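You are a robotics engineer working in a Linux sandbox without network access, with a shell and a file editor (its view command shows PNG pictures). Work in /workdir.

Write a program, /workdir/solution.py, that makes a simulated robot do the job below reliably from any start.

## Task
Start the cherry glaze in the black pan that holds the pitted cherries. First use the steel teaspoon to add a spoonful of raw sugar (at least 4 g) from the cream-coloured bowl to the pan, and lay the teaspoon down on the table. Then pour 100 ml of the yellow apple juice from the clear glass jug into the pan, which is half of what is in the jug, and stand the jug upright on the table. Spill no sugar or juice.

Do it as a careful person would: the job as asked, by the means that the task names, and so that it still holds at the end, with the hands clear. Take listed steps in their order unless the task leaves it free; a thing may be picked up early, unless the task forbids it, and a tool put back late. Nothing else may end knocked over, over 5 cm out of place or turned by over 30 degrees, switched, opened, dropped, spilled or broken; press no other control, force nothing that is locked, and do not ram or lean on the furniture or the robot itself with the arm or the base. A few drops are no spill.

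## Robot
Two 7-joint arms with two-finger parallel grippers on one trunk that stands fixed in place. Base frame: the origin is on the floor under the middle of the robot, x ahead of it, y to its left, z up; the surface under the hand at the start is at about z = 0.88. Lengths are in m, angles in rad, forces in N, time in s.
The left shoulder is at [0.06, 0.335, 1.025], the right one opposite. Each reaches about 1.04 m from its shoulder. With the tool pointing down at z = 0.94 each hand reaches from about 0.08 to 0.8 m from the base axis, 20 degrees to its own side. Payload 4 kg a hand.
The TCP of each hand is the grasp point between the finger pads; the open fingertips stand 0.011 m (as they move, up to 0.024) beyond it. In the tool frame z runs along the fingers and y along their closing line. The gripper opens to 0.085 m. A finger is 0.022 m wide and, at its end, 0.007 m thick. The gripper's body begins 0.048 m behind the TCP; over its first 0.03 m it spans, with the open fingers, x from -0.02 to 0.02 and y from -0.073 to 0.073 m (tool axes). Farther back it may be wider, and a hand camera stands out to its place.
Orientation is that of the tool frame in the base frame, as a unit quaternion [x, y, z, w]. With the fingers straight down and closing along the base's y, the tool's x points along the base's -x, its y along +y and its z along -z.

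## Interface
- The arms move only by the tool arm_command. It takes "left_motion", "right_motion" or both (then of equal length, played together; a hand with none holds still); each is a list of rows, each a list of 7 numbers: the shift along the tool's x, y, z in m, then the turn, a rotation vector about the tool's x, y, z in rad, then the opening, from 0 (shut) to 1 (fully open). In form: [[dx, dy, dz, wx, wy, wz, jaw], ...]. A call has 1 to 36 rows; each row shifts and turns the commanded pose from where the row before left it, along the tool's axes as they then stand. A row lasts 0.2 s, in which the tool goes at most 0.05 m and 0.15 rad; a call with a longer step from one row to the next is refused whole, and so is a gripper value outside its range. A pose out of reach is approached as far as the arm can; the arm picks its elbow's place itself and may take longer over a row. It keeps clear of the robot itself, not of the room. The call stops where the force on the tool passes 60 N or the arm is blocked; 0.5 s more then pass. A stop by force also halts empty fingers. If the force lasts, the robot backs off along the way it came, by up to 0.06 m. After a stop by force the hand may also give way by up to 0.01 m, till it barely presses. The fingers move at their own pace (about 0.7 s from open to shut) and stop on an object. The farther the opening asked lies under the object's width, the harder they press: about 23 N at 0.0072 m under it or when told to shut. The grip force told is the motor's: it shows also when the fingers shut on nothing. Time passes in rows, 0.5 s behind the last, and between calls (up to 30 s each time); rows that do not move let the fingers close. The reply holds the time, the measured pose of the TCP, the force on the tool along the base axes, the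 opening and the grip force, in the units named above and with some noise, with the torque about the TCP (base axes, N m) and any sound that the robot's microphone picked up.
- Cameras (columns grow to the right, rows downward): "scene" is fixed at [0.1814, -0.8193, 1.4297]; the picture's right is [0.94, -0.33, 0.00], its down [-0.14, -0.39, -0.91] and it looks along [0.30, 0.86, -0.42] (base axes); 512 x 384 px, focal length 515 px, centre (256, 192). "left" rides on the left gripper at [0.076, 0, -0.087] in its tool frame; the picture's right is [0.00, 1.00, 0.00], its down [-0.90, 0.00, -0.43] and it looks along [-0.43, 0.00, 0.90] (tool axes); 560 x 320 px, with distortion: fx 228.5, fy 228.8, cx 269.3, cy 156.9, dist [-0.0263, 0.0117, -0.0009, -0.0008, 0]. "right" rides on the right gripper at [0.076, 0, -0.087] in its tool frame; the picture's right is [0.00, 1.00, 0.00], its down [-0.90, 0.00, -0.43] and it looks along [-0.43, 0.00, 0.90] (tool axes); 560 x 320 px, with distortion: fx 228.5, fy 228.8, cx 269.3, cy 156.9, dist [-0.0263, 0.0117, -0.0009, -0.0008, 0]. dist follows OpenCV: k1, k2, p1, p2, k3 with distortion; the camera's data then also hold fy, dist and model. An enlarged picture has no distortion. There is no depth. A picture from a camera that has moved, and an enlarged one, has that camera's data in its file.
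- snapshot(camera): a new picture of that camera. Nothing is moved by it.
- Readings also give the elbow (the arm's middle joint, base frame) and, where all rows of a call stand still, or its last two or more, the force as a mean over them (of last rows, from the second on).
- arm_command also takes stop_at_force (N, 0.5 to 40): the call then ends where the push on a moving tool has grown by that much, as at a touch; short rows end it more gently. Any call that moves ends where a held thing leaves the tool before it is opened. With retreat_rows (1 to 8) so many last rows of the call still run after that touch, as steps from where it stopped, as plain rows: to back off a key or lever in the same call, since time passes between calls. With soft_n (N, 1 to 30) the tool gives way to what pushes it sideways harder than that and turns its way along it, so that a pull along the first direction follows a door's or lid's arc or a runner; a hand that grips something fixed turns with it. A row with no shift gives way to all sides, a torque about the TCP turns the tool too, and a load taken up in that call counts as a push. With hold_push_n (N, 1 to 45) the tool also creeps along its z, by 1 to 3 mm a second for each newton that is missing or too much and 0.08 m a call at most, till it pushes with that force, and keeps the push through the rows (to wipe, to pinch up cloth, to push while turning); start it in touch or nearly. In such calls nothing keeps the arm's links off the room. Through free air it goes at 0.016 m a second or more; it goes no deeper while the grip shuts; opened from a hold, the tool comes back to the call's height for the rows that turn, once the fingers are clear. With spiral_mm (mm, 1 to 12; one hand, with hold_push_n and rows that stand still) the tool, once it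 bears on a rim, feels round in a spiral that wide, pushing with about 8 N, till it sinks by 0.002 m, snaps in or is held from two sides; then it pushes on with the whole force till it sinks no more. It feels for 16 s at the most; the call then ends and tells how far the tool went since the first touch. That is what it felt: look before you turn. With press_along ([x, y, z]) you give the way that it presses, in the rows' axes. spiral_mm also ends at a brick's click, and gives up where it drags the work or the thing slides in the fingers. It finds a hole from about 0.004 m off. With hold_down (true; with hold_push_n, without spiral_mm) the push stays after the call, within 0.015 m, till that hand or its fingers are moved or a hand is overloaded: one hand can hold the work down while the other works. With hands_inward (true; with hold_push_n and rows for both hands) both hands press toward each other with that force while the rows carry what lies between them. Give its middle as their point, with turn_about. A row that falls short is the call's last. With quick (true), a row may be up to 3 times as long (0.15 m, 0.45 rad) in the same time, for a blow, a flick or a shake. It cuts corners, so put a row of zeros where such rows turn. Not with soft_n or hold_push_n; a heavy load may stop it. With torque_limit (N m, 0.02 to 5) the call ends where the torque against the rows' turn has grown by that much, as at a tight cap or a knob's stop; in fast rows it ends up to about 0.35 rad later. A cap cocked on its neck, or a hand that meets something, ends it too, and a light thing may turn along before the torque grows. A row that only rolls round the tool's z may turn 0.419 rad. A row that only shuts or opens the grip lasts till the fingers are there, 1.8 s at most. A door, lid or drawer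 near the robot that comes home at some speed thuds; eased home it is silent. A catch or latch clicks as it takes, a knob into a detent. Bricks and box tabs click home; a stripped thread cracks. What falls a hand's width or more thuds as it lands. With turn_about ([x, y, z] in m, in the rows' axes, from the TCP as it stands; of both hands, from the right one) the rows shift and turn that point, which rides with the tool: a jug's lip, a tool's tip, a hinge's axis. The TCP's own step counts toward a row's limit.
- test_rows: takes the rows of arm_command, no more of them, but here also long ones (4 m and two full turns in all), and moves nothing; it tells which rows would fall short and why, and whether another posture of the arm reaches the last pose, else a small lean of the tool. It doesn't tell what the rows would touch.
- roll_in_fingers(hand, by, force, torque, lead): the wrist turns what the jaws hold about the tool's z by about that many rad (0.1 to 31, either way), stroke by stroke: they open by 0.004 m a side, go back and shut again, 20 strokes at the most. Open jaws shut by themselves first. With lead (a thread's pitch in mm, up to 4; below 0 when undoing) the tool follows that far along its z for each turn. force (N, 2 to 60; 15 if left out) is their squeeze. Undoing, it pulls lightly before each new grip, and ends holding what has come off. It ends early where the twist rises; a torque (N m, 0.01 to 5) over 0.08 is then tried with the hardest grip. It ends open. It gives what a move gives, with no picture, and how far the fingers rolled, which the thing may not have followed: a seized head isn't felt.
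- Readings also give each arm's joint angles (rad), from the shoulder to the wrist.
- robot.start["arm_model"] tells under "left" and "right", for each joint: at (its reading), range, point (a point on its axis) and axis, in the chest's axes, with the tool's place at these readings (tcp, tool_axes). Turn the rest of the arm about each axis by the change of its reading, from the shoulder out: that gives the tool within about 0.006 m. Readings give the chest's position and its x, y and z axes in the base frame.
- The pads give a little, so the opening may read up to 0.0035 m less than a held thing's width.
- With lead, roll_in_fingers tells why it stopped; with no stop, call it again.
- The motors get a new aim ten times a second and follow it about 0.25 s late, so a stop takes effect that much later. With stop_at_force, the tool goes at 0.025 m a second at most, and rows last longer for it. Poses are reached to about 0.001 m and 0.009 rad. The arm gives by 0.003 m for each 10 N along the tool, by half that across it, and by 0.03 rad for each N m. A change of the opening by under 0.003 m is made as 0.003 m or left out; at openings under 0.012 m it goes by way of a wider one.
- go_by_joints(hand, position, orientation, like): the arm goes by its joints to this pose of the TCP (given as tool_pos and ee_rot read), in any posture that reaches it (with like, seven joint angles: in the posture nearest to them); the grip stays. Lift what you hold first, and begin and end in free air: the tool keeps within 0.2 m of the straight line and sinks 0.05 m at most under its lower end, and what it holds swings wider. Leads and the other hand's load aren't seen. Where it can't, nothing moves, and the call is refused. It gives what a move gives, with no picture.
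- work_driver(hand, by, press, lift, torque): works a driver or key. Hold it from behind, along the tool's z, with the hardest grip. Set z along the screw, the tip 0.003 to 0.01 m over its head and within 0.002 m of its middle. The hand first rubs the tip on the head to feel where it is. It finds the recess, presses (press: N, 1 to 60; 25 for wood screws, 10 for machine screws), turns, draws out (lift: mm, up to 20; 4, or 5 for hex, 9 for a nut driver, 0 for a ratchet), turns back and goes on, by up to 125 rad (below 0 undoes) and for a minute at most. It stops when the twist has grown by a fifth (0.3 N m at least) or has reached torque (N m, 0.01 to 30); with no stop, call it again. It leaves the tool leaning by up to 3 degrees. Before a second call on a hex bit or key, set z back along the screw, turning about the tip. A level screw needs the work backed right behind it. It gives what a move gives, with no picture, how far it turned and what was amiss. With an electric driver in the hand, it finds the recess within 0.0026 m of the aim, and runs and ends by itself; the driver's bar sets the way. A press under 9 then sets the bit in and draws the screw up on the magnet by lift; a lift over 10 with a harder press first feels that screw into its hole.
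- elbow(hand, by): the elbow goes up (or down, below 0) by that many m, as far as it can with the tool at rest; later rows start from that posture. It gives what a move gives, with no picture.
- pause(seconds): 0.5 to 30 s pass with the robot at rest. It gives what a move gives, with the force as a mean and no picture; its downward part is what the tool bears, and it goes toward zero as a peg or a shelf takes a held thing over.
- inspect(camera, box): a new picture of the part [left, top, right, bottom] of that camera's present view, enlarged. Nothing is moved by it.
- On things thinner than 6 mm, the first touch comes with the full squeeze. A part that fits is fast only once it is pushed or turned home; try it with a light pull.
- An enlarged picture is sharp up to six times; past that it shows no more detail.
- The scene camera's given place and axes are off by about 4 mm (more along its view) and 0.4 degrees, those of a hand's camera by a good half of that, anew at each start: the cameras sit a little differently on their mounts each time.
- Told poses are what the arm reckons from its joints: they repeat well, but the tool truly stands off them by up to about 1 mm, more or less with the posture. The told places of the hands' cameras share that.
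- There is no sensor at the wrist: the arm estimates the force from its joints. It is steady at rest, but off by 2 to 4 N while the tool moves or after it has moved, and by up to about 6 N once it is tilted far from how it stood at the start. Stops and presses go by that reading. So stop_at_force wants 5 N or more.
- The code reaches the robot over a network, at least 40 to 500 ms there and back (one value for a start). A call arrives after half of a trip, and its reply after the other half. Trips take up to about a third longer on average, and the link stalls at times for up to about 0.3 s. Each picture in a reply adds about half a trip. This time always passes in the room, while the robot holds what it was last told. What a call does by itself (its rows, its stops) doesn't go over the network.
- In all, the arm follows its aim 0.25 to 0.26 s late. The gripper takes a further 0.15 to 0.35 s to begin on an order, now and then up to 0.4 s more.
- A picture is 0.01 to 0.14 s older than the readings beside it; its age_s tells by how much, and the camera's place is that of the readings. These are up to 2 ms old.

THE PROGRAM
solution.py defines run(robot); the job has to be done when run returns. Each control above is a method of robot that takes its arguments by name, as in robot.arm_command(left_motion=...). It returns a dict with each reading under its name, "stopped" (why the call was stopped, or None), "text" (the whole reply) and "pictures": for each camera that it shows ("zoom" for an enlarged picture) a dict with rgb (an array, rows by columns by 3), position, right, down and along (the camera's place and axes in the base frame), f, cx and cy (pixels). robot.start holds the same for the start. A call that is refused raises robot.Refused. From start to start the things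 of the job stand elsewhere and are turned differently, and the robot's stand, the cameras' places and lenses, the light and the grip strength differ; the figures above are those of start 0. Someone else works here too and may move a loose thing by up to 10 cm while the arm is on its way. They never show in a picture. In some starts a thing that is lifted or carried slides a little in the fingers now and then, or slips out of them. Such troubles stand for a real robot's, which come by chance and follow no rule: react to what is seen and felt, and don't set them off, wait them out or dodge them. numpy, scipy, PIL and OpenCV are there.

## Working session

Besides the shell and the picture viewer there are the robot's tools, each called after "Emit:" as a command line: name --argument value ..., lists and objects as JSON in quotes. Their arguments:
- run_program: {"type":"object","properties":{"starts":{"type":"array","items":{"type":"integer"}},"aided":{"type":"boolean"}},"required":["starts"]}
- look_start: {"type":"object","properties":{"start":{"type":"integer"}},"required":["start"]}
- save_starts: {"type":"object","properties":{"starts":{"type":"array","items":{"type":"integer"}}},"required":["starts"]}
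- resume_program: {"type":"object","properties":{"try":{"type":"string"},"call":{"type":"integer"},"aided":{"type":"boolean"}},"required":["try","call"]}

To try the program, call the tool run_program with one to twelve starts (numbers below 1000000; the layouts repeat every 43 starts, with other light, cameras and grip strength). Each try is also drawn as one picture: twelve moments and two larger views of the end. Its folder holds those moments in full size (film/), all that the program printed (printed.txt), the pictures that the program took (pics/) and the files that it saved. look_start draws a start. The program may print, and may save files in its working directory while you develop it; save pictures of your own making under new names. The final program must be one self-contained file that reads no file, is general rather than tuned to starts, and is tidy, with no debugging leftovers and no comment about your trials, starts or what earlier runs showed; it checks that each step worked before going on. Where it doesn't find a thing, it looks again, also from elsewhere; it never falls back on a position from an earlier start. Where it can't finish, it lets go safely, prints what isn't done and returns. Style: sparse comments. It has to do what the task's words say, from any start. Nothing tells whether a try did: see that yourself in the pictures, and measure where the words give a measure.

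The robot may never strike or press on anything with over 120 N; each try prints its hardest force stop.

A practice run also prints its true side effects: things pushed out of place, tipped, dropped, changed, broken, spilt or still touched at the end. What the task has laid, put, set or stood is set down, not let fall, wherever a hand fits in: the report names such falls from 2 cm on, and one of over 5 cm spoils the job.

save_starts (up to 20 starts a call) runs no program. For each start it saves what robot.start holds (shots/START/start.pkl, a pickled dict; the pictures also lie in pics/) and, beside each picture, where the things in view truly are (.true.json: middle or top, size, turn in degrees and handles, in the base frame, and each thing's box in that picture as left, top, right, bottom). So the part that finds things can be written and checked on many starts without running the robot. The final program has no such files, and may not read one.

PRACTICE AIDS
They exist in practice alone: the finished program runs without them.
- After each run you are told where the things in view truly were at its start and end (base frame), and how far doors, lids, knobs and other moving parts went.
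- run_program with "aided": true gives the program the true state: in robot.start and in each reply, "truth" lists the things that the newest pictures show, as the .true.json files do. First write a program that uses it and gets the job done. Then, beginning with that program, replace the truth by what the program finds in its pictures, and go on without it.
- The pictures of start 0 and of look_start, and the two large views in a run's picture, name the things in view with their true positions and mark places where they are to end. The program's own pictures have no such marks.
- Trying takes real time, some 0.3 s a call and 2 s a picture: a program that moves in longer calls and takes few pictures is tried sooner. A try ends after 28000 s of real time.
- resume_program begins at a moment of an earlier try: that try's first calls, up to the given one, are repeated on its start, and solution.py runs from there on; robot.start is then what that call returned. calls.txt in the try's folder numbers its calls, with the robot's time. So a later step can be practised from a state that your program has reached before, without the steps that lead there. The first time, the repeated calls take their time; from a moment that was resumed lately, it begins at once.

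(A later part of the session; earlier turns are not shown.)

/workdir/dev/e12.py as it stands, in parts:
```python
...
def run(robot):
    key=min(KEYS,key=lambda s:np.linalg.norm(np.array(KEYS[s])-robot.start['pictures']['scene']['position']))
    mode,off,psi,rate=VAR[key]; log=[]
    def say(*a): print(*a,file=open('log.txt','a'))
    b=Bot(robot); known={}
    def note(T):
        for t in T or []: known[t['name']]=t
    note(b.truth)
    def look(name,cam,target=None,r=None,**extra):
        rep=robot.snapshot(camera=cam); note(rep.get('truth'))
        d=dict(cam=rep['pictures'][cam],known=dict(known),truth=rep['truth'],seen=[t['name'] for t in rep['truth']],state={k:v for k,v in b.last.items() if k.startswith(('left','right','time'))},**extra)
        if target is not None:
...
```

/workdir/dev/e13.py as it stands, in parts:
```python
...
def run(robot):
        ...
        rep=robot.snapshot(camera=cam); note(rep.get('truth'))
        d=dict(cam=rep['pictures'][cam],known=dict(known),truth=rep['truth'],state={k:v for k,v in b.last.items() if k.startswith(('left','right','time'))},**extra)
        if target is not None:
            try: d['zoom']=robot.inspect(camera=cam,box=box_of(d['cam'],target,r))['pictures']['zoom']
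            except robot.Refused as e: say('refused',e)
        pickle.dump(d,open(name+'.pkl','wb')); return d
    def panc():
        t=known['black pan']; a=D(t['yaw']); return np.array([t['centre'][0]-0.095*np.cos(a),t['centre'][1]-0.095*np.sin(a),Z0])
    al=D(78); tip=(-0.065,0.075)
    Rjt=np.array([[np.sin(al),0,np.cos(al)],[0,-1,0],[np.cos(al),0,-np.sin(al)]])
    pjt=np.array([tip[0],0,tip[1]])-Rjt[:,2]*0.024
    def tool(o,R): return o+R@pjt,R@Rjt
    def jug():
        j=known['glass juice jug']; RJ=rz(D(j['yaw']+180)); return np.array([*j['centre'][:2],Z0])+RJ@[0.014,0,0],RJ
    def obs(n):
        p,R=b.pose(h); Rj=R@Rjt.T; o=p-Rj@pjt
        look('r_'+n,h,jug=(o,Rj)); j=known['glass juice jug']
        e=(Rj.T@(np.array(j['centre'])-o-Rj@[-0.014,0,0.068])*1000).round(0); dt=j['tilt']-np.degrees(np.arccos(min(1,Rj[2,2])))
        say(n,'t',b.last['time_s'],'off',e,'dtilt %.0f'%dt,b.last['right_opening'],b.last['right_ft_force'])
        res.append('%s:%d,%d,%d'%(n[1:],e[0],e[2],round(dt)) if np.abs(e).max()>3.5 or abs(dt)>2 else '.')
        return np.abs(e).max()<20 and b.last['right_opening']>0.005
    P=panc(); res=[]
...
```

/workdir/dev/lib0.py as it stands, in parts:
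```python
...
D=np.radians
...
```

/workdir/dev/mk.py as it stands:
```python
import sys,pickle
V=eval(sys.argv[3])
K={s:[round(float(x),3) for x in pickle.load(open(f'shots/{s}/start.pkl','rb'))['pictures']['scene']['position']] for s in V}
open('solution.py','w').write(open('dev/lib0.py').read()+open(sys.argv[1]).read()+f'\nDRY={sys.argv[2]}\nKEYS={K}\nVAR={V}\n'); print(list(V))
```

Emit:
run_program --starts '[5,9,13,22,27,28,36,41,44,45,46,47]' --aided true

```text
start 5: the program ran to its end; ended at 17 s after 15 calls; force stops 0; side effects: juice jug tipped; spilled 5 ml or g; juice jug is still touched; something was spilt; picture: runs/022_start5/film.png
truly, at the start (base frame, m): teaspoon middle [0.382, 0.305, 0.887], turned 101.0 degrees; cream sugar bowl middle [0.61, 0.25, 0.905], turned -90.0 degrees; black pan middle [0.53, -0.045, 0.933], turned -90.0 degrees; glass juice jug middle [0.63, -0.213, 0.948], turned -90.0 degrees; pitted cherry middle [0.505, 0.114, 0.895], turned 32.0 degrees; pitted cherry middle [0.487, 0.093, 0.895], turned -30.0 degrees; pitted cherry middle [0.531, 0.121, 0.895], turned -51.0 degrees; pitted cherry middle [0.477, 0.071, 0.895], turned -2.0 degrees; pitted cherry middle [0.519, 0.098, 0.895], turned -103.0 degrees; pitted cherry middle [0.505, 0.072, 0.895], turned -78.0 degrees; pitted cherry middle [0.544, 0.096, 0.895], turned 180.0 degrees; pitted cherry middle [0.563, 0.113, 0.895], turned -143.0 degrees; pitted cherry middle [0.536, 0.069, 0.896], turned -159.0 degrees; pitted cherry middle [0.583, 0.098, 0.895], turned 102.0 degrees; pitted cherry middle [0.568, 0.074, 0.895], turned 127.0 degrees; pitted cherry middle [0.577, 0.053, 0.895], turned 81.0 degrees
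truly, at the end (base frame, m): teaspoon middle [0.382, 0.305, 0.887], turned 101.0 degrees; cream sugar bowl middle [0.61, 0.25, 0.905], turned -90.0 degrees; black pan middle [0.53, -0.045, 0.933], turned -90.0 degrees; glass juice jug middle [0.634, -0.105, 0.992], turned -54.0 degrees; pitted cherry middle [0.593, 0.072, 0.895], turned 50.0 degrees; pitted cherry middle [0.568, 0.074, 0.895], turned 127.0 degrees; pitted cherry middle [0.536, 0.069, 0.896], turned -159.0 degrees; pitted cherry middle [0.583, 0.098, 0.895], turned 102.0 degrees; pitted cherry middle [0.505, 0.072, 0.895], turned -78.0 degrees; pitted cherry middle [0.544, 0.096, 0.895], turned 180.0 degrees; pitted cherry middle [0.563, 0.113, 0.895], turned -143.0 degrees; pitted cherry middle [0.519, 0.098, 0.895], turned -103.0 degrees; lime middle [0.833, -0.242, 0.925], turned -92.0 degrees; pitted cherry middle [0.477, 0.071, 0.895], turned -2.0 degrees; lime middle [0.8, -0.295, 0.924], turned -87.0 degrees; pitted cherry middle [0.487, 0.093, 0.895], turned -30.0 degrees
| . lift:-2,-9,9 low:-3,-10,10 t30:-22,-39,44 DROP

start 9: the program ran to its end; ended at 26 s after 15 calls; force stops 0; side effects: juice jug tipped; spilled 160 ml or g; juice jug is still touched; something was spilt; picture: runs/022_start9/film.png
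truly, at the start (base frame, m): teaspoon middle [0.455, 0.29, 0.887], turned -31.0 degrees; cream sugar bowl middle [0.61, 0.25, 0.905], turned -90.0 degrees; black pan middle [0.53, -0.045, 0.933], turned -90.0 degrees; wooden table top [0.65, 0.1, 0.88], turned -90.0 degrees; glass juice jug middle [0.63, -0.213, 0.948], turned -90.0 degrees; pitted cherry middle [0.477, 0.071, 0.895], turned -2.0 degrees; pitted cherry middle [0.505, 0.072, 0.895], turned -78.0 degrees; pitted cherry middle [0.487, 0.093, 0.895], turned -30.0 degrees; pitted cherry middle [0.505, 0.114, 0.895], turned 32.0 degrees; pitted cherry middle [0.536, 0.069, 0.896], turned -159.0 degrees; pitted cherry middle [0.519, 0.098, 0.895], turned -103.0 degrees; pitted cherry middle [0.531, 0.121, 0.895], turned -51.0 degrees; pitted cherry middle [0.577, 0.053, 0.895], turned 81.0 degrees; pitted cherry middle [0.544, 0.096, 0.895], turned 180.0 degrees; pitted cherry middle [0.568, 0.074, 0.895], turned 127.0 degrees; pitted cherry middle [0.563, 0.113, 0.895], turned -143.0 degrees
truly, at the end (base frame, m): teaspoon middle [0.455, 0.29, 0.887], turned -31.0 degrees; cream sugar bowl middle [0.61, 0.25, 0.905], turned -90.0 degrees; black pan middle [0.53, -0.045, 0.933], turned -90.0 degrees; glass juice jug middle [0.641, -0.116, 0.991], turned -50.0 degrees; pitted cherry middle [0.6, 0.046, 0.895], turned 153.0 degrees; pitted cherry middle [0.577, 0.053, 0.895], turned 81.0 degrees; pitted cherry middle [0.593, 0.072, 0.895], turned 50.0 degrees; pitted cherry middle [0.568, 0.074, 0.895], turned 127.0 degrees; pitted cherry middle [0.536, 0.069, 0.896], turned -159.0 degrees; pitted cherry middle [0.583, 0.098, 0.895], turned 102.0 degrees; pitted cherry middle [0.505, 0.072, 0.895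], turned -78.0 degrees; pitted cherry middle [0.544, 0.096, 0.895], turned 180.0 degrees; pitted cherry middle [0.563, 0.113, 0.895], turned -143.0 degrees; pitted cherry middle [0.519, 0.098, 0.895], turned -103.0 degrees; lime middle [0.833, -0.242, 0.925], turned -92.0 degrees; pitted cherry middle [0.477, 0.071, 0.895], turned -2.0 degrees
| . lift:-2,-10,8 low:-2,-10,10 t30:-32,-47,56 DROP

start 13: the program ran to its end; ended at 22 s after 15 calls; force stops 0; side effects: juice jug tipped; spilled 12 ml or g; juice jug is still touched; something was spilt; picture: runs/022_start13/film.png
truly, at the start (base frame, m): teaspoon middle [0.392, 0.266, 0.887], turned 52.0 degrees; cream sugar bowl middle [0.61, 0.2, 0.905], turned -90.0 degrees; black pan middle [0.53, -0.095, 0.933], turned -90.0 degrees; wooden table top [0.65, 0.05, 0.88], turned -90.0 degrees; glass juice jug middle [0.63, -0.263, 0.948], turned -90.0 degrees; pitted cherry middle [0.487, 0.043, 0.895], turned -30.0 degrees; pitted cherry middle [0.505, 0.064, 0.895], turned 32.0 degrees; pitted cherry middle [0.477, 0.021, 0.895], turned -2.0 degrees; pitted cherry middle [0.531, 0.071, 0.895], turned -51.0 degrees; pitted cherry middle [0.519, 0.048, 0.895], turned -103.0 degrees; pitted cherry middle [0.505, 0.022, 0.895], turned -78.0 degrees; pitted cherry middle [0.544, 0.046, 0.895], turned 180.0 degrees; pitted cherry middle [0.563, 0.063, 0.895], turned -143.0 degrees; pitted cherry middle [0.536, 0.019, 0.896], turned -159.0 degrees; pitted cherry middle [0.568, 0.024, 0.895], turned 127.0 degrees; pitted cherry middle [0.583, 0.048, 0.895], turned 102.0 degrees
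truly, at the end (base frame, m): teaspoon middle [0.392, 0.266, 0.887], turned 52.0 degrees; cream sugar bowl middle [0.61, 0.2, 0.905], turned -90.0 degrees; black pan middle [0.53, -0.095, 0.933], turned -90.0 degrees; wooden table top [0.65, 0.05, 0.88], turned -90.0 degrees; glass juice jug middle [0.632, -0.154, 0.993], turned -55.0 degrees; pitted cherry middle [0.607, -0.009, 0.895], turned 170.0 degrees; pitted cherry middle [0.573, -0.003, 0.899], turned 65.0 degrees; pitted cherry middle [0.591, 0.02, 0.895], turned 50.0 degrees; pitted cherry middle [0.563, 0.021, 0.897], turned 124.0 degrees; pitted cherry middle [0.535, 0.021, 0.897], turned -158.0 degrees; pitted cherry middle [0.583, 0.048, 0.895], turned 102.0 degrees; pitted cherry middle [0.542, 0.044, 0.895], turned -179.0 degrees; pitted cherry middle [0.504, 0.022, 0.895], turned -78.0 degrees; pitted cherry middle [0.563, 0.063, 0.895], turned -143.0 degrees; pitted cherry middle [0.519, 0.048, 0.895], turned -103.0 degrees; lime middle [0.833, -0.292, 0.925], turned -92.0 degrees
| . lift:-3,-9,8 low:-4,-11,10 t30:-21,-37,41 DROP

start 22: the program ran to its end; ended at 22 s after 15 calls; force stops 0; side effects: juice jug tipped; juice jug is still touched; picture: runs/022_start22/film.png
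truly, at the start (base frame, m): teaspoon middle [0.395, 0.34, 0.887], turned 140.0 degrees; cream sugar bowl middle [0.56, 0.2, 0.905], turned -90.0 degrees; black pan middle [0.48, -0.095, 0.933], turned -90.0 degrees; wooden table top [0.6, 0.05, 0.88], turned -90.0 degrees; glass juice jug middle [0.58, -0.263, 0.948], turned -90.0 degrees; pitted cherry middle [0.427, 0.022, 0.895], turned -2.0 degrees; pitted cherry middle [0.455, 0.022, 0.895], turned -78.0 degrees; pitted cherry middle [0.437, 0.043, 0.895], turned -30.0 degrees; pitted cherry middle [0.486, 0.019, 0.896], turned -159.0 degrees; pitted cherry middle [0.469, 0.048, 0.895], turned -103.0 degrees; pitted cherry middle [0.455, 0.064, 0.895], turned 32.0 degrees; pitted cherry middle [0.494, 0.046, 0.895], turned 180.0 degrees; pitted cherry middle [0.527, 0.003, 0.895], turned 81.0 degrees; pitted cherry middle [0.518, 0.024, 0.895], turned 127.0 degrees; pitted cherry middle [0.481, 0.071, 0.895], turned -51.0 degrees; pitted cherry middle [0.55, -0.003, 0.895], turned 153.0 degrees
truly, at the end (base frame, m): teaspoon middle [0.395, 0.34, 0.887], turned 140.0 degrees; cream sugar bowl middle [0.56, 0.2, 0.905], turned -90.0 degrees; black pan middle [0.48, -0.095, 0.933], turned -90.0 degrees; wooden table top [0.6, 0.05, 0.88], turned -90.0 degrees; glass juice jug middle [0.584, -0.156, 0.992], turned -55.0 degrees; pitted cherry middle [0.525, -0.006, 0.902], turned 75.0 degrees; pitted cherry middle [0.557, 0.023, 0.895], turned 62.0 degrees; pitted cherry middle [0.516, 0.023, 0.896], turned 126.0 degrees; pitted cherry middle [0.491, 0.018, 0.897], turned -140.0 degrees; pitted cherry middle [0.529, 0.045, 0.896], turned 90.0 degrees; pitted cherry middle [0.451, 0.017, 0.896], turned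 -76.0 degrees; pitted cherry middle [0.494, 0.044, 0.896], turned -177.0 degrees; pitted cherry middle [0.513, 0.063, 0.895], turned -143.0 degrees; pitted cherry middle [0.469, 0.048, 0.895], turned -102.0 degrees; lime middle [0.784, -0.292, 0.925], turned -92.0 degrees; pitted cherry middle [0.427, 0.022, 0.895], turned -2.0 degrees
| . lift:-1,-9,8 low:-3,-11,10 t30:-24,-42,45 DROP

start 27: the program ran to its end; ended at 22 s after 15 calls; force stops 0; side effects: juice jug tipped; juice jug is still touched; picture: runs/022_start27/film.png
truly, at the start (base frame, m): teaspoon middle [0.437, 0.29, 0.887], turned 105.0 degrees; cream sugar bowl middle [0.604, 0.149, 0.905], turned 5.0 degrees; black pan middle [0.58, -0.145, 0.933], turned -90.0 degrees; wooden table top [0.7, 0.0, 0.88], turned -90.0 degrees; glass juice jug middle [0.68, -0.313, 0.948], turned -90.0 degrees; pitted cherry middle [0.527, -0.029, 0.895], turned -2.0 degrees; pitted cherry middle [0.555, -0.028, 0.895], turned -78.0 degrees; pitted cherry middle [0.537, -0.007, 0.895], turned -30.0 degrees; pitted cherry middle [0.586, -0.031, 0.896], turned -159.0 degrees; pitted cherry middle [0.555, 0.014, 0.895], turned 32.0 degrees; pitted cherry middle [0.569, -0.002, 0.895], turned -103.0 degrees; pitted cherry middle [0.581, 0.021, 0.895], turned -51.0 degrees; pitted cherry middle [0.627, -0.047, 0.895], turned 81.0 degrees; pitted cherry middle [0.594, -0.004, 0.895], turned 180.0 degrees; pitted cherry middle [0.618, -0.026, 0.895], turned 127.0 degrees; pitted cherry middle [0.65, -0.054, 0.895], turned 153.0 degrees
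truly, at the end (base frame, m): teaspoon middle [0.437, 0.29, 0.887], turned 105.0 degrees; cream sugar bowl middle [0.604, 0.149, 0.905], turned 5.0 degrees; black pan middle [0.58, -0.145, 0.933], turned -90.0 degrees; wooden table top [0.7, 0.0, 0.88], turned -90.0 degrees; glass juice jug middle [0.682, -0.203, 0.991], turned -53.0 degrees; pitted cherry middle [0.636, -0.055, 0.897], turned 87.0 degrees; pitted cherry middle [0.658, -0.048, 0.896], turned 125.0 degrees; pitted cherry middle [0.592, -0.042, 0.901], turned -120.0 degrees; pitted cherry middle [0.653, -0.024, 0.896], turned 47.0 degrees; pitted cherry middle [0.612, -0.022, 0.901], turned 52.0 degrees; pitted cherry middle [0.634, -0.004, 0.897], turned 111.0 degrees; pitted cherry middle [0.566, -0.03, 0.899], turned -70.0 degrees; pitted cherry middle [0.593, -0.01, 0.896], turned -169.0 degrees; pitted cherry middle [0.57, -0.006, 0.897], turned -99.0 degrees; pitted cherry middle [0.612, 0.015, 0.896], turned -134.0 degrees; lime middle [0.883, -0.342, 0.925], turned -92.0 degrees
| . lift:-2,-9,9 low:-3,-9,11 t30:-21,-38,43 DROP

start 28: the program ran to its end; ended at 24 s after 15 calls; force stops 0; side effects: juice jug tipped; spilled 146 ml or g; juice jug is still touched; something was spilt; picture: runs/022_start28/film.png
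truly, at the start (base frame, m): teaspoon middle [0.512, 0.358, 0.887], turned 64.0 degrees; cream sugar bowl middle [0.66, 0.2, 0.905], turned -90.0 degrees; black pan middle [0.58, -0.095, 0.933], turned -90.0 degrees; wooden table top [0.7, 0.05, 0.88], turned -90.0 degrees; glass juice jug middle [0.68, -0.263, 0.948], turned -90.0 degrees; pitted cherry middle [0.555, 0.064, 0.895], turned 32.0 degrees; pitted cherry middle [0.537, 0.043, 0.895], turned -30.0 degrees; pitted cherry middle [0.581, 0.071, 0.895], turned -51.0 degrees; pitted cherry middle [0.527, 0.022, 0.895], turned -2.0 degrees; pitted cherry middle [0.569, 0.048, 0.895], turned -103.0 degrees; pitted cherry middle [0.555, 0.022, 0.895], turned -78.0 degrees; pitted cherry middle [0.594, 0.046, 0.895], turned 180.0 degrees; pitted cherry middle [0.613, 0.063, 0.895], turned -143.0 degrees; pitted cherry middle [0.586, 0.019, 0.896], turned -159.0 degrees; pitted cherry middle [0.633, 0.048, 0.895], turned 102.0 degrees; pitted cherry middle [0.618, 0.024, 0.895], turned 127.0 degrees
truly, at the end (base frame, m): teaspoon middle [0.512, 0.358, 0.887], turned 64.0 degrees; cream sugar bowl middle [0.66, 0.2, 0.905], turned -90.0 degrees; black pan middle [0.58, -0.095, 0.933], turned -90.0 degrees; wooden table top [0.7, 0.05, 0.88], turned -90.0 degrees; glass juice jug middle [0.69, -0.165, 0.991], turned -54.0 degrees; pitted cherry middle [0.627, 0.003, 0.895], turned 81.0 degrees; pitted cherry middle [0.643, 0.022, 0.895], turned 50.0 degrees; pitted cherry middle [0.618, 0.024, 0.895], turned 127.0 degrees; pitted cherry middle [0.586, 0.019, 0.896], turned -159.0 degrees; pitted cherry middle [0.633, 0.048, 0.895], turned 102.0 degrees; pitted cherry middle [0.555, 0.022, 0.895], turned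 -78.0 degrees; pitted cherry middle [0.594, 0.046, 0.895], turned 180.0 degrees; pitted cherry middle [0.613, 0.063, 0.895], turned -143.0 degrees; pitted cherry middle [0.569, 0.048, 0.895], turned -103.0 degrees; lime middle [0.884, -0.292, 0.925], turned -92.0 degrees; pitted cherry middle [0.527, 0.022, 0.895], turned -2.0 degrees
| . lift:-1,-8,8 low:-3,-12,10 t30:-32,-46,54 DROP

start 36: the program ran to its end; ended at 20 s after 15 calls; force stops 0; side effects: juice jug tipped; spilled 3 ml or g; juice jug is still touched; something was spilt; picture: runs/022_start36/film.png
truly, at the start (base frame, m): teaspoon middle [0.408, 0.325, 0.887], turned 17.0 degrees; cream sugar bowl middle [0.56, 0.15, 0.905], turned -90.0 degrees; black pan middle [0.48, -0.145, 0.933], turned -90.0 degrees; wooden table top [0.6, 0.0, 0.88], turned -90.0 degrees; glass juice jug middle [0.58, -0.313, 0.948], turned -90.0 degrees; pitted cherry middle [0.427, -0.029, 0.895], turned -2.0 degrees; pitted cherry middle [0.455, -0.028, 0.895], turned -78.0 degrees; pitted cherry middle [0.486, -0.031, 0.896], turned -159.0 degrees; pitted cherry middle [0.527, -0.047, 0.895], turned 81.0 degrees; pitted cherry middle [0.437, -0.007, 0.895], turned -30.0 degrees; pitted cherry middle [0.455, 0.014, 0.895], turned 32.0 degrees; pitted cherry middle [0.481, 0.021, 0.895], turned -51.0 degrees; pitted cherry middle [0.55, -0.054, 0.895], turned 153.0 degrees; pitted cherry middle [0.518, -0.026, 0.895], turned 127.0 degrees; pitted cherry middle [0.469, -0.002, 0.895], turned -103.0 degrees; pitted cherry middle [0.494, -0.004, 0.895], turned 180.0 degrees
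truly, at the end (base frame, m): teaspoon middle [0.408, 0.325, 0.887], turned 17.0 degrees; cream sugar bowl middle [0.56, 0.15, 0.905], turned -90.0 degrees; black pan middle [0.48, -0.145, 0.933], turned -90.0 degrees; wooden table top [0.6, 0.0, 0.88], turned -90.0 degrees; glass juice jug middle [0.582, -0.202, 0.993], turned -55.0 degrees; pitted cherry middle [0.553, -0.064, 0.897], turned 156.0 degrees; pitted cherry middle [0.513, -0.061, 0.898], turned 68.0 degrees; pitted cherry middle [0.552, -0.031, 0.896], turned 110.0 degrees; pitted cherry middle [0.523, -0.034, 0.896], turned 116.0 degrees; pitted cherry middle [0.484, -0.032, 0.896], turned -110.0 degrees; pitted cherry middle [0.504, -0.019, 0.896], turned 162.0 degrees; pitted cherry middle [0.544, -0.002, 0.897], turned 114.0 degrees; pitted cherry middle [0.462, -0.027, 0.896], turned -86.0 degrees; pitted cherry middle [0.511, 0.006, 0.896], turned -147.0 degrees; pitted cherry middle [0.421, -0.048, 0.898], turned -10.0 degrees; pitted cherry middle [0.484, -0.002, 0.897], turned -100.0 degrees
| . lift:-2,-10,9 low:-3,-10,10 t30:-20,-37,40 DROP

start 41: the program ran to its end; ended at 19 s after 15 calls; force stops 0; side effects: juice jug tipped; spilled 6 ml or g; juice jug is still touched; something was spilt; picture: runs/022_start41/film.png
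truly, at the start (base frame, m): teaspoon middle [0.405, 0.408, 0.887], turned 148.0 degrees; cream sugar bowl middle [0.56, 0.25, 0.905], turned -90.0 degrees; black pan middle [0.48, -0.045, 0.933], turned -90.0 degrees; wooden table top [0.6, 0.1, 0.88], turned -90.0 degrees; glass juice jug middle [0.58, -0.213, 0.948], turned -90.0 degrees; pitted cherry middle [0.427, 0.071, 0.895], turned -2.0 degrees; pitted cherry middle [0.455, 0.072, 0.895], turned -78.0 degrees; pitted cherry middle [0.437, 0.093, 0.895], turned -30.0 degrees; pitted cherry middle [0.486, 0.069, 0.896], turned -159.0 degrees; pitted cherry middle [0.469, 0.098, 0.895], turned -103.0 degrees; pitted cherry middle [0.527, 0.053, 0.895], turned 81.0 degrees; pitted cherry middle [0.455, 0.114, 0.895], turned 32.0 degrees; pitted cherry middle [0.518, 0.074, 0.895], turned 127.0 degrees; pitted cherry middle [0.494, 0.096, 0.895], turned 180.0 degrees; pitted cherry middle [0.55, 0.046, 0.895], turned 153.0 degrees; pitted cherry middle [0.543, 0.072, 0.895], turned 50.0 degrees
truly, at the end (base frame, m): teaspoon middle [0.405, 0.408, 0.887], turned 148.0 degrees; cream sugar bowl middle [0.56, 0.25, 0.905], turned -90.0 degrees; black pan middle [0.48, -0.045, 0.933], turned -90.0 degrees; wooden table top [0.6, 0.1, 0.88], turned -90.0 degrees; glass juice jug middle [0.582, -0.103, 0.992], turned -53.0 degrees; pitted cherry middle [0.566, 0.039, 0.896], turned 109.0 degrees; pitted cherry middle [0.525, 0.051, 0.896], turned 105.0 degrees; pitted cherry middle [0.54, 0.071, 0.897], turned 36.0 degrees; pitted cherry middle [0.509, 0.069, 0.897], turned 137.0 degrees; pitted cherry middle [0.483, 0.067, 0.896], turned -147.0 degrees; pitted cherry middle [0.544, 0.094, 0.896], turned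 79.0 degrees; pitted cherry middle [0.498, 0.09, 0.895], turned 164.0 degrees; pitted cherry middle [0.454, 0.066, 0.896], turned -85.0 degrees; pitted cherry middle [0.476, 0.097, 0.896], turned -107.0 degrees; pitted cherry middle [0.513, 0.114, 0.896], turned -134.0 degrees; lime middle [0.783, -0.242, 0.925], turned -92.0 degrees
| . lift:-2,-9,8 low:-4,-12,10 t30:-20,-38,42 DROP

start 44: the program ran to its end; ended at 26 s after 15 calls; force stops 0; side effects: juice jug tipped; spilled 22 ml or g; juice jug is still touched; something was spilt; picture: runs/022_start44/film.png
truly, at the start (base frame, m): teaspoon middle [0.397, 0.4, 0.887], turned -88.0 degrees; cream sugar bowl middle [0.61, 0.2, 0.905], turned -90.0 degrees; black pan middle [0.53, -0.095, 0.933], turned -90.0 degrees; wooden table top [0.65, 0.05, 0.88], turned -90.0 degrees; glass juice jug middle [0.63, -0.263, 0.948], turned -90.0 degrees; pitted cherry middle [0.477, 0.021, 0.895], turned -2.0 degrees; pitted cherry middle [0.505, 0.022, 0.895], turned -78.0 degrees; pitted cherry middle [0.487, 0.043, 0.895], turned -30.0 degrees; pitted cherry middle [0.536, 0.019, 0.896], turned -159.0 degrees; pitted cherry middle [0.519, 0.048, 0.895], turned -103.0 degrees; pitted cherry middle [0.505, 0.064, 0.895], turned 32.0 degrees; pitted cherry middle [0.544, 0.046, 0.895], turned 180.0 degrees; pitted cherry middle [0.577, 0.003, 0.895], turned 81.0 degrees; pitted cherry middle [0.568, 0.024, 0.895], turned 127.0 degrees; pitted cherry middle [0.531, 0.071, 0.895], turned -51.0 degrees; pitted cherry middle [0.6, -0.004, 0.895], turned 153.0 degrees
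truly, at the end (base frame, m): teaspoon middle [0.397, 0.4, 0.887], turned -88.0 degrees; cream sugar bowl middle [0.61, 0.2, 0.905], turned -90.0 degrees; black pan middle [0.53, -0.095, 0.933], turned -90.0 degrees; wooden table top [0.65, 0.05, 0.88], turned -90.0 degrees; glass juice jug middle [0.634, -0.157, 0.99], turned -53.0 degrees; pitted cherry middle [0.606, -0.008, 0.896], turned 103.0 degrees; pitted cherry middle [0.575, -0.014, 0.897], turned 127.0 degrees; pitted cherry middle [0.598, 0.015, 0.898], turned 23.0 degrees; pitted cherry middle [0.563, 0.022, 0.897], turned 66.0 degrees; pitted cherry middle [0.539, 0.015, 0.897], turned -162.0 degrees; pitted cherry middle [0.577, 0.043, 0.897], turned 112.0 degrees; pitted cherry middle [0.495, 0.012, 0.897], turned -84.0 degrees; pitted cherry middle [0.544, 0.046, 0.895], turned 180.0 degrees; pitted cherry middle [0.563, 0.063, 0.895], turned -143.0 degrees; lime middle [0.833, -0.292, 0.925], turned -92.0 degrees; pitted cherry middle [0.519, 0.048, 0.895], turned -103.0 degrees
| . lift:-2,-9,8 low:-3,-12,10 t30:-22,-41,43 DROP

start 45: the program ran to its end; ended at 19 s after 15 calls; force stops 0; side effects: juice jug tipped; spilled 15 ml or g; juice jug is still touched; something was spilt; picture: runs/022_start45/film.png
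truly, at the start (base frame, m): teaspoon middle [0.46, 0.339, 0.887], turned -127.0 degrees; cream sugar bowl middle [0.61, 0.2, 0.905], turned -90.0 degrees; black pan middle [0.53, -0.095, 0.933], turned -90.0 degrees; wooden table top [0.65, 0.05, 0.88], turned -90.0 degrees; glass juice jug middle [0.63, -0.263, 0.948], turned -90.0 degrees; pitted cherry middle [0.505, 0.064, 0.895], turned 32.0 degrees; pitted cherry middle [0.487, 0.043, 0.895], turned -30.0 degrees; pitted cherry middle [0.531, 0.071, 0.895], turned -51.0 degrees; pitted cherry middle [0.519, 0.048, 0.895], turned -103.0 degrees; pitted cherry middle [0.477, 0.021, 0.895], turned -2.0 degrees; pitted cherry middle [0.505, 0.022, 0.895], turned -78.0 degrees; pitted cherry middle [0.563, 0.063, 0.895], turned -143.0 degrees; pitted cherry middle [0.544, 0.046, 0.895], turned 180.0 degrees; pitted cherry middle [0.536, 0.019, 0.896], turned -159.0 degrees; pitted cherry middle [0.577, 0.003, 0.895], turned 81.0 degrees; pitted cherry middle [0.583, 0.048, 0.895], turned 102.0 degrees
truly, at the end (base frame, m): teaspoon middle [0.46, 0.339, 0.887], turned -127.0 degrees; cream sugar bowl middle [0.61, 0.2, 0.905], turned -90.0 degrees; black pan middle [0.53, -0.095, 0.933], turned -90.0 degrees; wooden table top [0.65, 0.05, 0.88], turned -90.0 degrees; glass juice jug middle [0.634, -0.156, 0.991], turned -54.0 degrees; pitted cherry middle [0.551, -0.033, 0.899], turned -160.0 degrees; pitted cherry middle [0.545, 0.003, 0.896], turned -112.0 degrees; pitted cherry middle [0.565, 0.017, 0.896], turned 127.0 degrees; pitted cherry middle [0.547, 0.033, 0.898], turned -128.0 degrees; pitted cherry middle [0.51, 0.013, 0.897], turned -83.0 degrees; pitted cherry middle [0.485, 0.014, 0.899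], turned -19.0 degrees; pitted cherry middle [0.527, 0.047, 0.897], turned -104.0 degrees; pitted cherry middle [0.566, 0.062, 0.896], turned -135.0 degrees; lime middle [0.833, -0.292, 0.925], turned -92.0 degrees; pitted cherry middle [0.49, 0.039, 0.9], turned -22.0 degrees; lime middle [0.8, -0.345, 0.924], turned -87.0 degrees
| . lift:-1,-9,9 low:-2,-10,11 t30:-22,-42,46 DROP

start 46: the program ran to its end; ended at 26 s after 15 calls; force stops 0; side effects: juice jug tipped; spilled 64 ml or g; juice jug is still touched; something was spilt; picture: runs/022_start46/film.png
truly, at the start (base frame, m): teaspoon middle [0.486, 0.335, 0.887], turned -156.0 degrees; cream sugar bowl middle [0.66, 0.15, 0.905], turned -90.0 degrees; black pan middle [0.58, -0.145, 0.933], turned -90.0 degrees; wooden table top [0.7, 0.0, 0.88], turned -90.0 degrees; glass juice jug middle [0.68, -0.313, 0.948], turned -90.0 degrees; pitted cherry middle [0.527, -0.029, 0.895], turned -2.0 degrees; pitted cherry middle [0.555, -0.028, 0.895], turned -78.0 degrees; pitted cherry middle [0.537, -0.007, 0.895], turned -30.0 degrees; pitted cherry middle [0.586, -0.031, 0.896], turned -159.0 degrees; pitted cherry middle [0.569, -0.002, 0.895], turned -103.0 degrees; pitted cherry middle [0.555, 0.014, 0.895], turned 32.0 degrees; pitted cherry middle [0.594, -0.004, 0.895], turned 180.0 degrees; pitted cherry middle [0.627, -0.047, 0.895], turned 81.0 degrees; pitted cherry middle [0.618, -0.026, 0.895], turned 127.0 degrees; pitted cherry middle [0.581, 0.021, 0.895], turned -51.0 degrees; pitted cherry middle [0.65, -0.054, 0.895], turned 153.0 degrees
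truly, at the end (base frame, m): teaspoon middle [0.486, 0.335, 0.887], turned -156.0 degrees; cream sugar bowl middle [0.66, 0.15, 0.905], turned -90.0 degrees; black pan middle [0.58, -0.145, 0.933], turned -90.0 degrees; glass juice jug middle [0.687, -0.21, 0.991], turned -54.0 degrees; pitted cherry middle [0.638, -0.035, 0.907], turned 46.0 degrees; pitted cherry middle [0.61, -0.022, 0.898], turned 111.0 degrees; pitted cherry middle [0.588, -0.027, 0.899], turned -168.0 degrees; pitted cherry middle [0.642, -0.003, 0.897], turned 120.0 degrees; pitted cherry middle [0.563, -0.032, 0.896], turned -78.0 degrees; pitted cherry middle [0.593, 0.0, 0.896], turned -157.0 degrees; pitted cherry middle [0.57, -0.006, 0.896], turned -94.0 degrees; pitted cherry middle [0.615, 0.015, 0.897], turned -154.0 degrees; lime middle [0.883, -0.342, 0.925], turned -92.0 degrees; pitted cherry middle [0.525, -0.024, 0.897], turned 24.0 degrees; lime middle [0.85, -0.395, 0.924], turned -87.0 degrees; pitted cherry middle [0.581, 0.021, 0.895], turned -51.0 degrees
| . lift:-2,-9,8 low:-4,-11,10 t30:-27,-44,48 DROP

start 47: the program ran to its end; ended at 21 s after 15 calls; force stops 0; side effects: juice jug tipped; spilled 169 ml or g; juice jug is still touched; something was spilt; picture: runs/022_start47/film.png
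truly, at the start (base frame, m): teaspoon middle [0.495, 0.364, 0.887], turned 169.0 degrees; cream sugar bowl middle [0.549, 0.175, 0.905], turned -180.0 degrees; black pan middle [0.53, -0.095, 0.933], turned -90.0 degrees; wooden table top [0.65, 0.05, 0.88], turned -90.0 degrees; glass juice jug middle [0.63, -0.263, 0.948], turned -90.0 degrees; pitted cherry middle [0.505, 0.064, 0.895], turned 32.0 degrees; pitted cherry middle [0.487, 0.043, 0.895], turned -30.0 degrees; pitted cherry middle [0.531, 0.071, 0.895], turned -51.0 degrees; pitted cherry middle [0.519, 0.048, 0.895], turned -103.0 degrees; pitted cherry middle [0.477, 0.021, 0.895], turned -2.0 degrees; pitted cherry middle [0.505, 0.022, 0.895], turned -78.0 degrees; pitted cherry middle [0.544, 0.046, 0.895], turned 180.0 degrees; pitted cherry middle [0.563, 0.063, 0.895], turned -143.0 degrees; pitted cherry middle [0.536, 0.019, 0.896], turned -159.0 degrees; pitted cherry middle [0.583, 0.048, 0.895], turned 102.0 degrees; pitted cherry middle [0.568, 0.024, 0.895], turned 127.0 degrees
truly, at the end (base frame, m): teaspoon middle [0.495, 0.364, 0.887], turned 169.0 degrees; cream sugar bowl middle [0.549, 0.175, 0.905], turned -180.0 degrees; black pan middle [0.53, -0.095, 0.933], turned -90.0 degrees; wooden table top [0.65, 0.05, 0.88], turned -90.0 degrees; glass juice jug middle [0.642, -0.169, 0.992], turned -52.0 degrees; pitted cherry middle [0.577, 0.003, 0.895], turned 81.0 degrees; pitted cherry middle [0.593, 0.022, 0.895], turned 50.0 degrees; pitted cherry middle [0.568, 0.024, 0.895], turned 127.0 degrees; pitted cherry middle [0.536, 0.019, 0.896], turned -159.0 degrees; pitted cherry middle [0.583, 0.048, 0.895], turned 102.0 degrees; pitted cherry middle [0.505, 0.022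, 0.895], turned -78.0 degrees; pitted cherry middle [0.544, 0.046, 0.895], turned 180.0 degrees; pitted cherry middle [0.563, 0.063, 0.895], turned -143.0 degrees; lime middle [0.833, -0.292, 0.925], turned -92.0 degrees; pitted cherry middle [0.519, 0.048, 0.895], turned -103.0 degrees; pitted cherry middle [0.477, 0.021, 0.895], turned -2.0 degrees
| . lift:-3,-8,8 low:-4,-11,11 t30:-36,-48,58 DROP
```

```bash
cd /workdir; python3 - <<'E'
s=open('dev/e13.py').read()
s=s.replace("    al=D(78); tip=(-0.065,0.075)\n","""    key=min(KEYS,key=lambda s:np.linalg.norm(np.array(KEYS[s])-robot.start['pictures']['scene']['position']))
    al,tip=VAR[key]; print(VAR[key]); al=D(al)
""")
s=s.replace("return np.abs(e).max()<20 and","return np.abs(e).max()<20 and (abs(dt)<6 or n[1:] not in ('lift','low')) and")
open('dev/e13.py','w').write(s)
E
python3 dev/mk.py dev/e13.py True "(lambda a,b:{5:a,9:b,13:a,22:b,27:a,28:b,36:a,41:b})((77,(-0.0515,0.084)),(83,(-0.0517,0.084)))"
```

```text
[5, 9, 13, 22, 27, 28, 36, 41]
```

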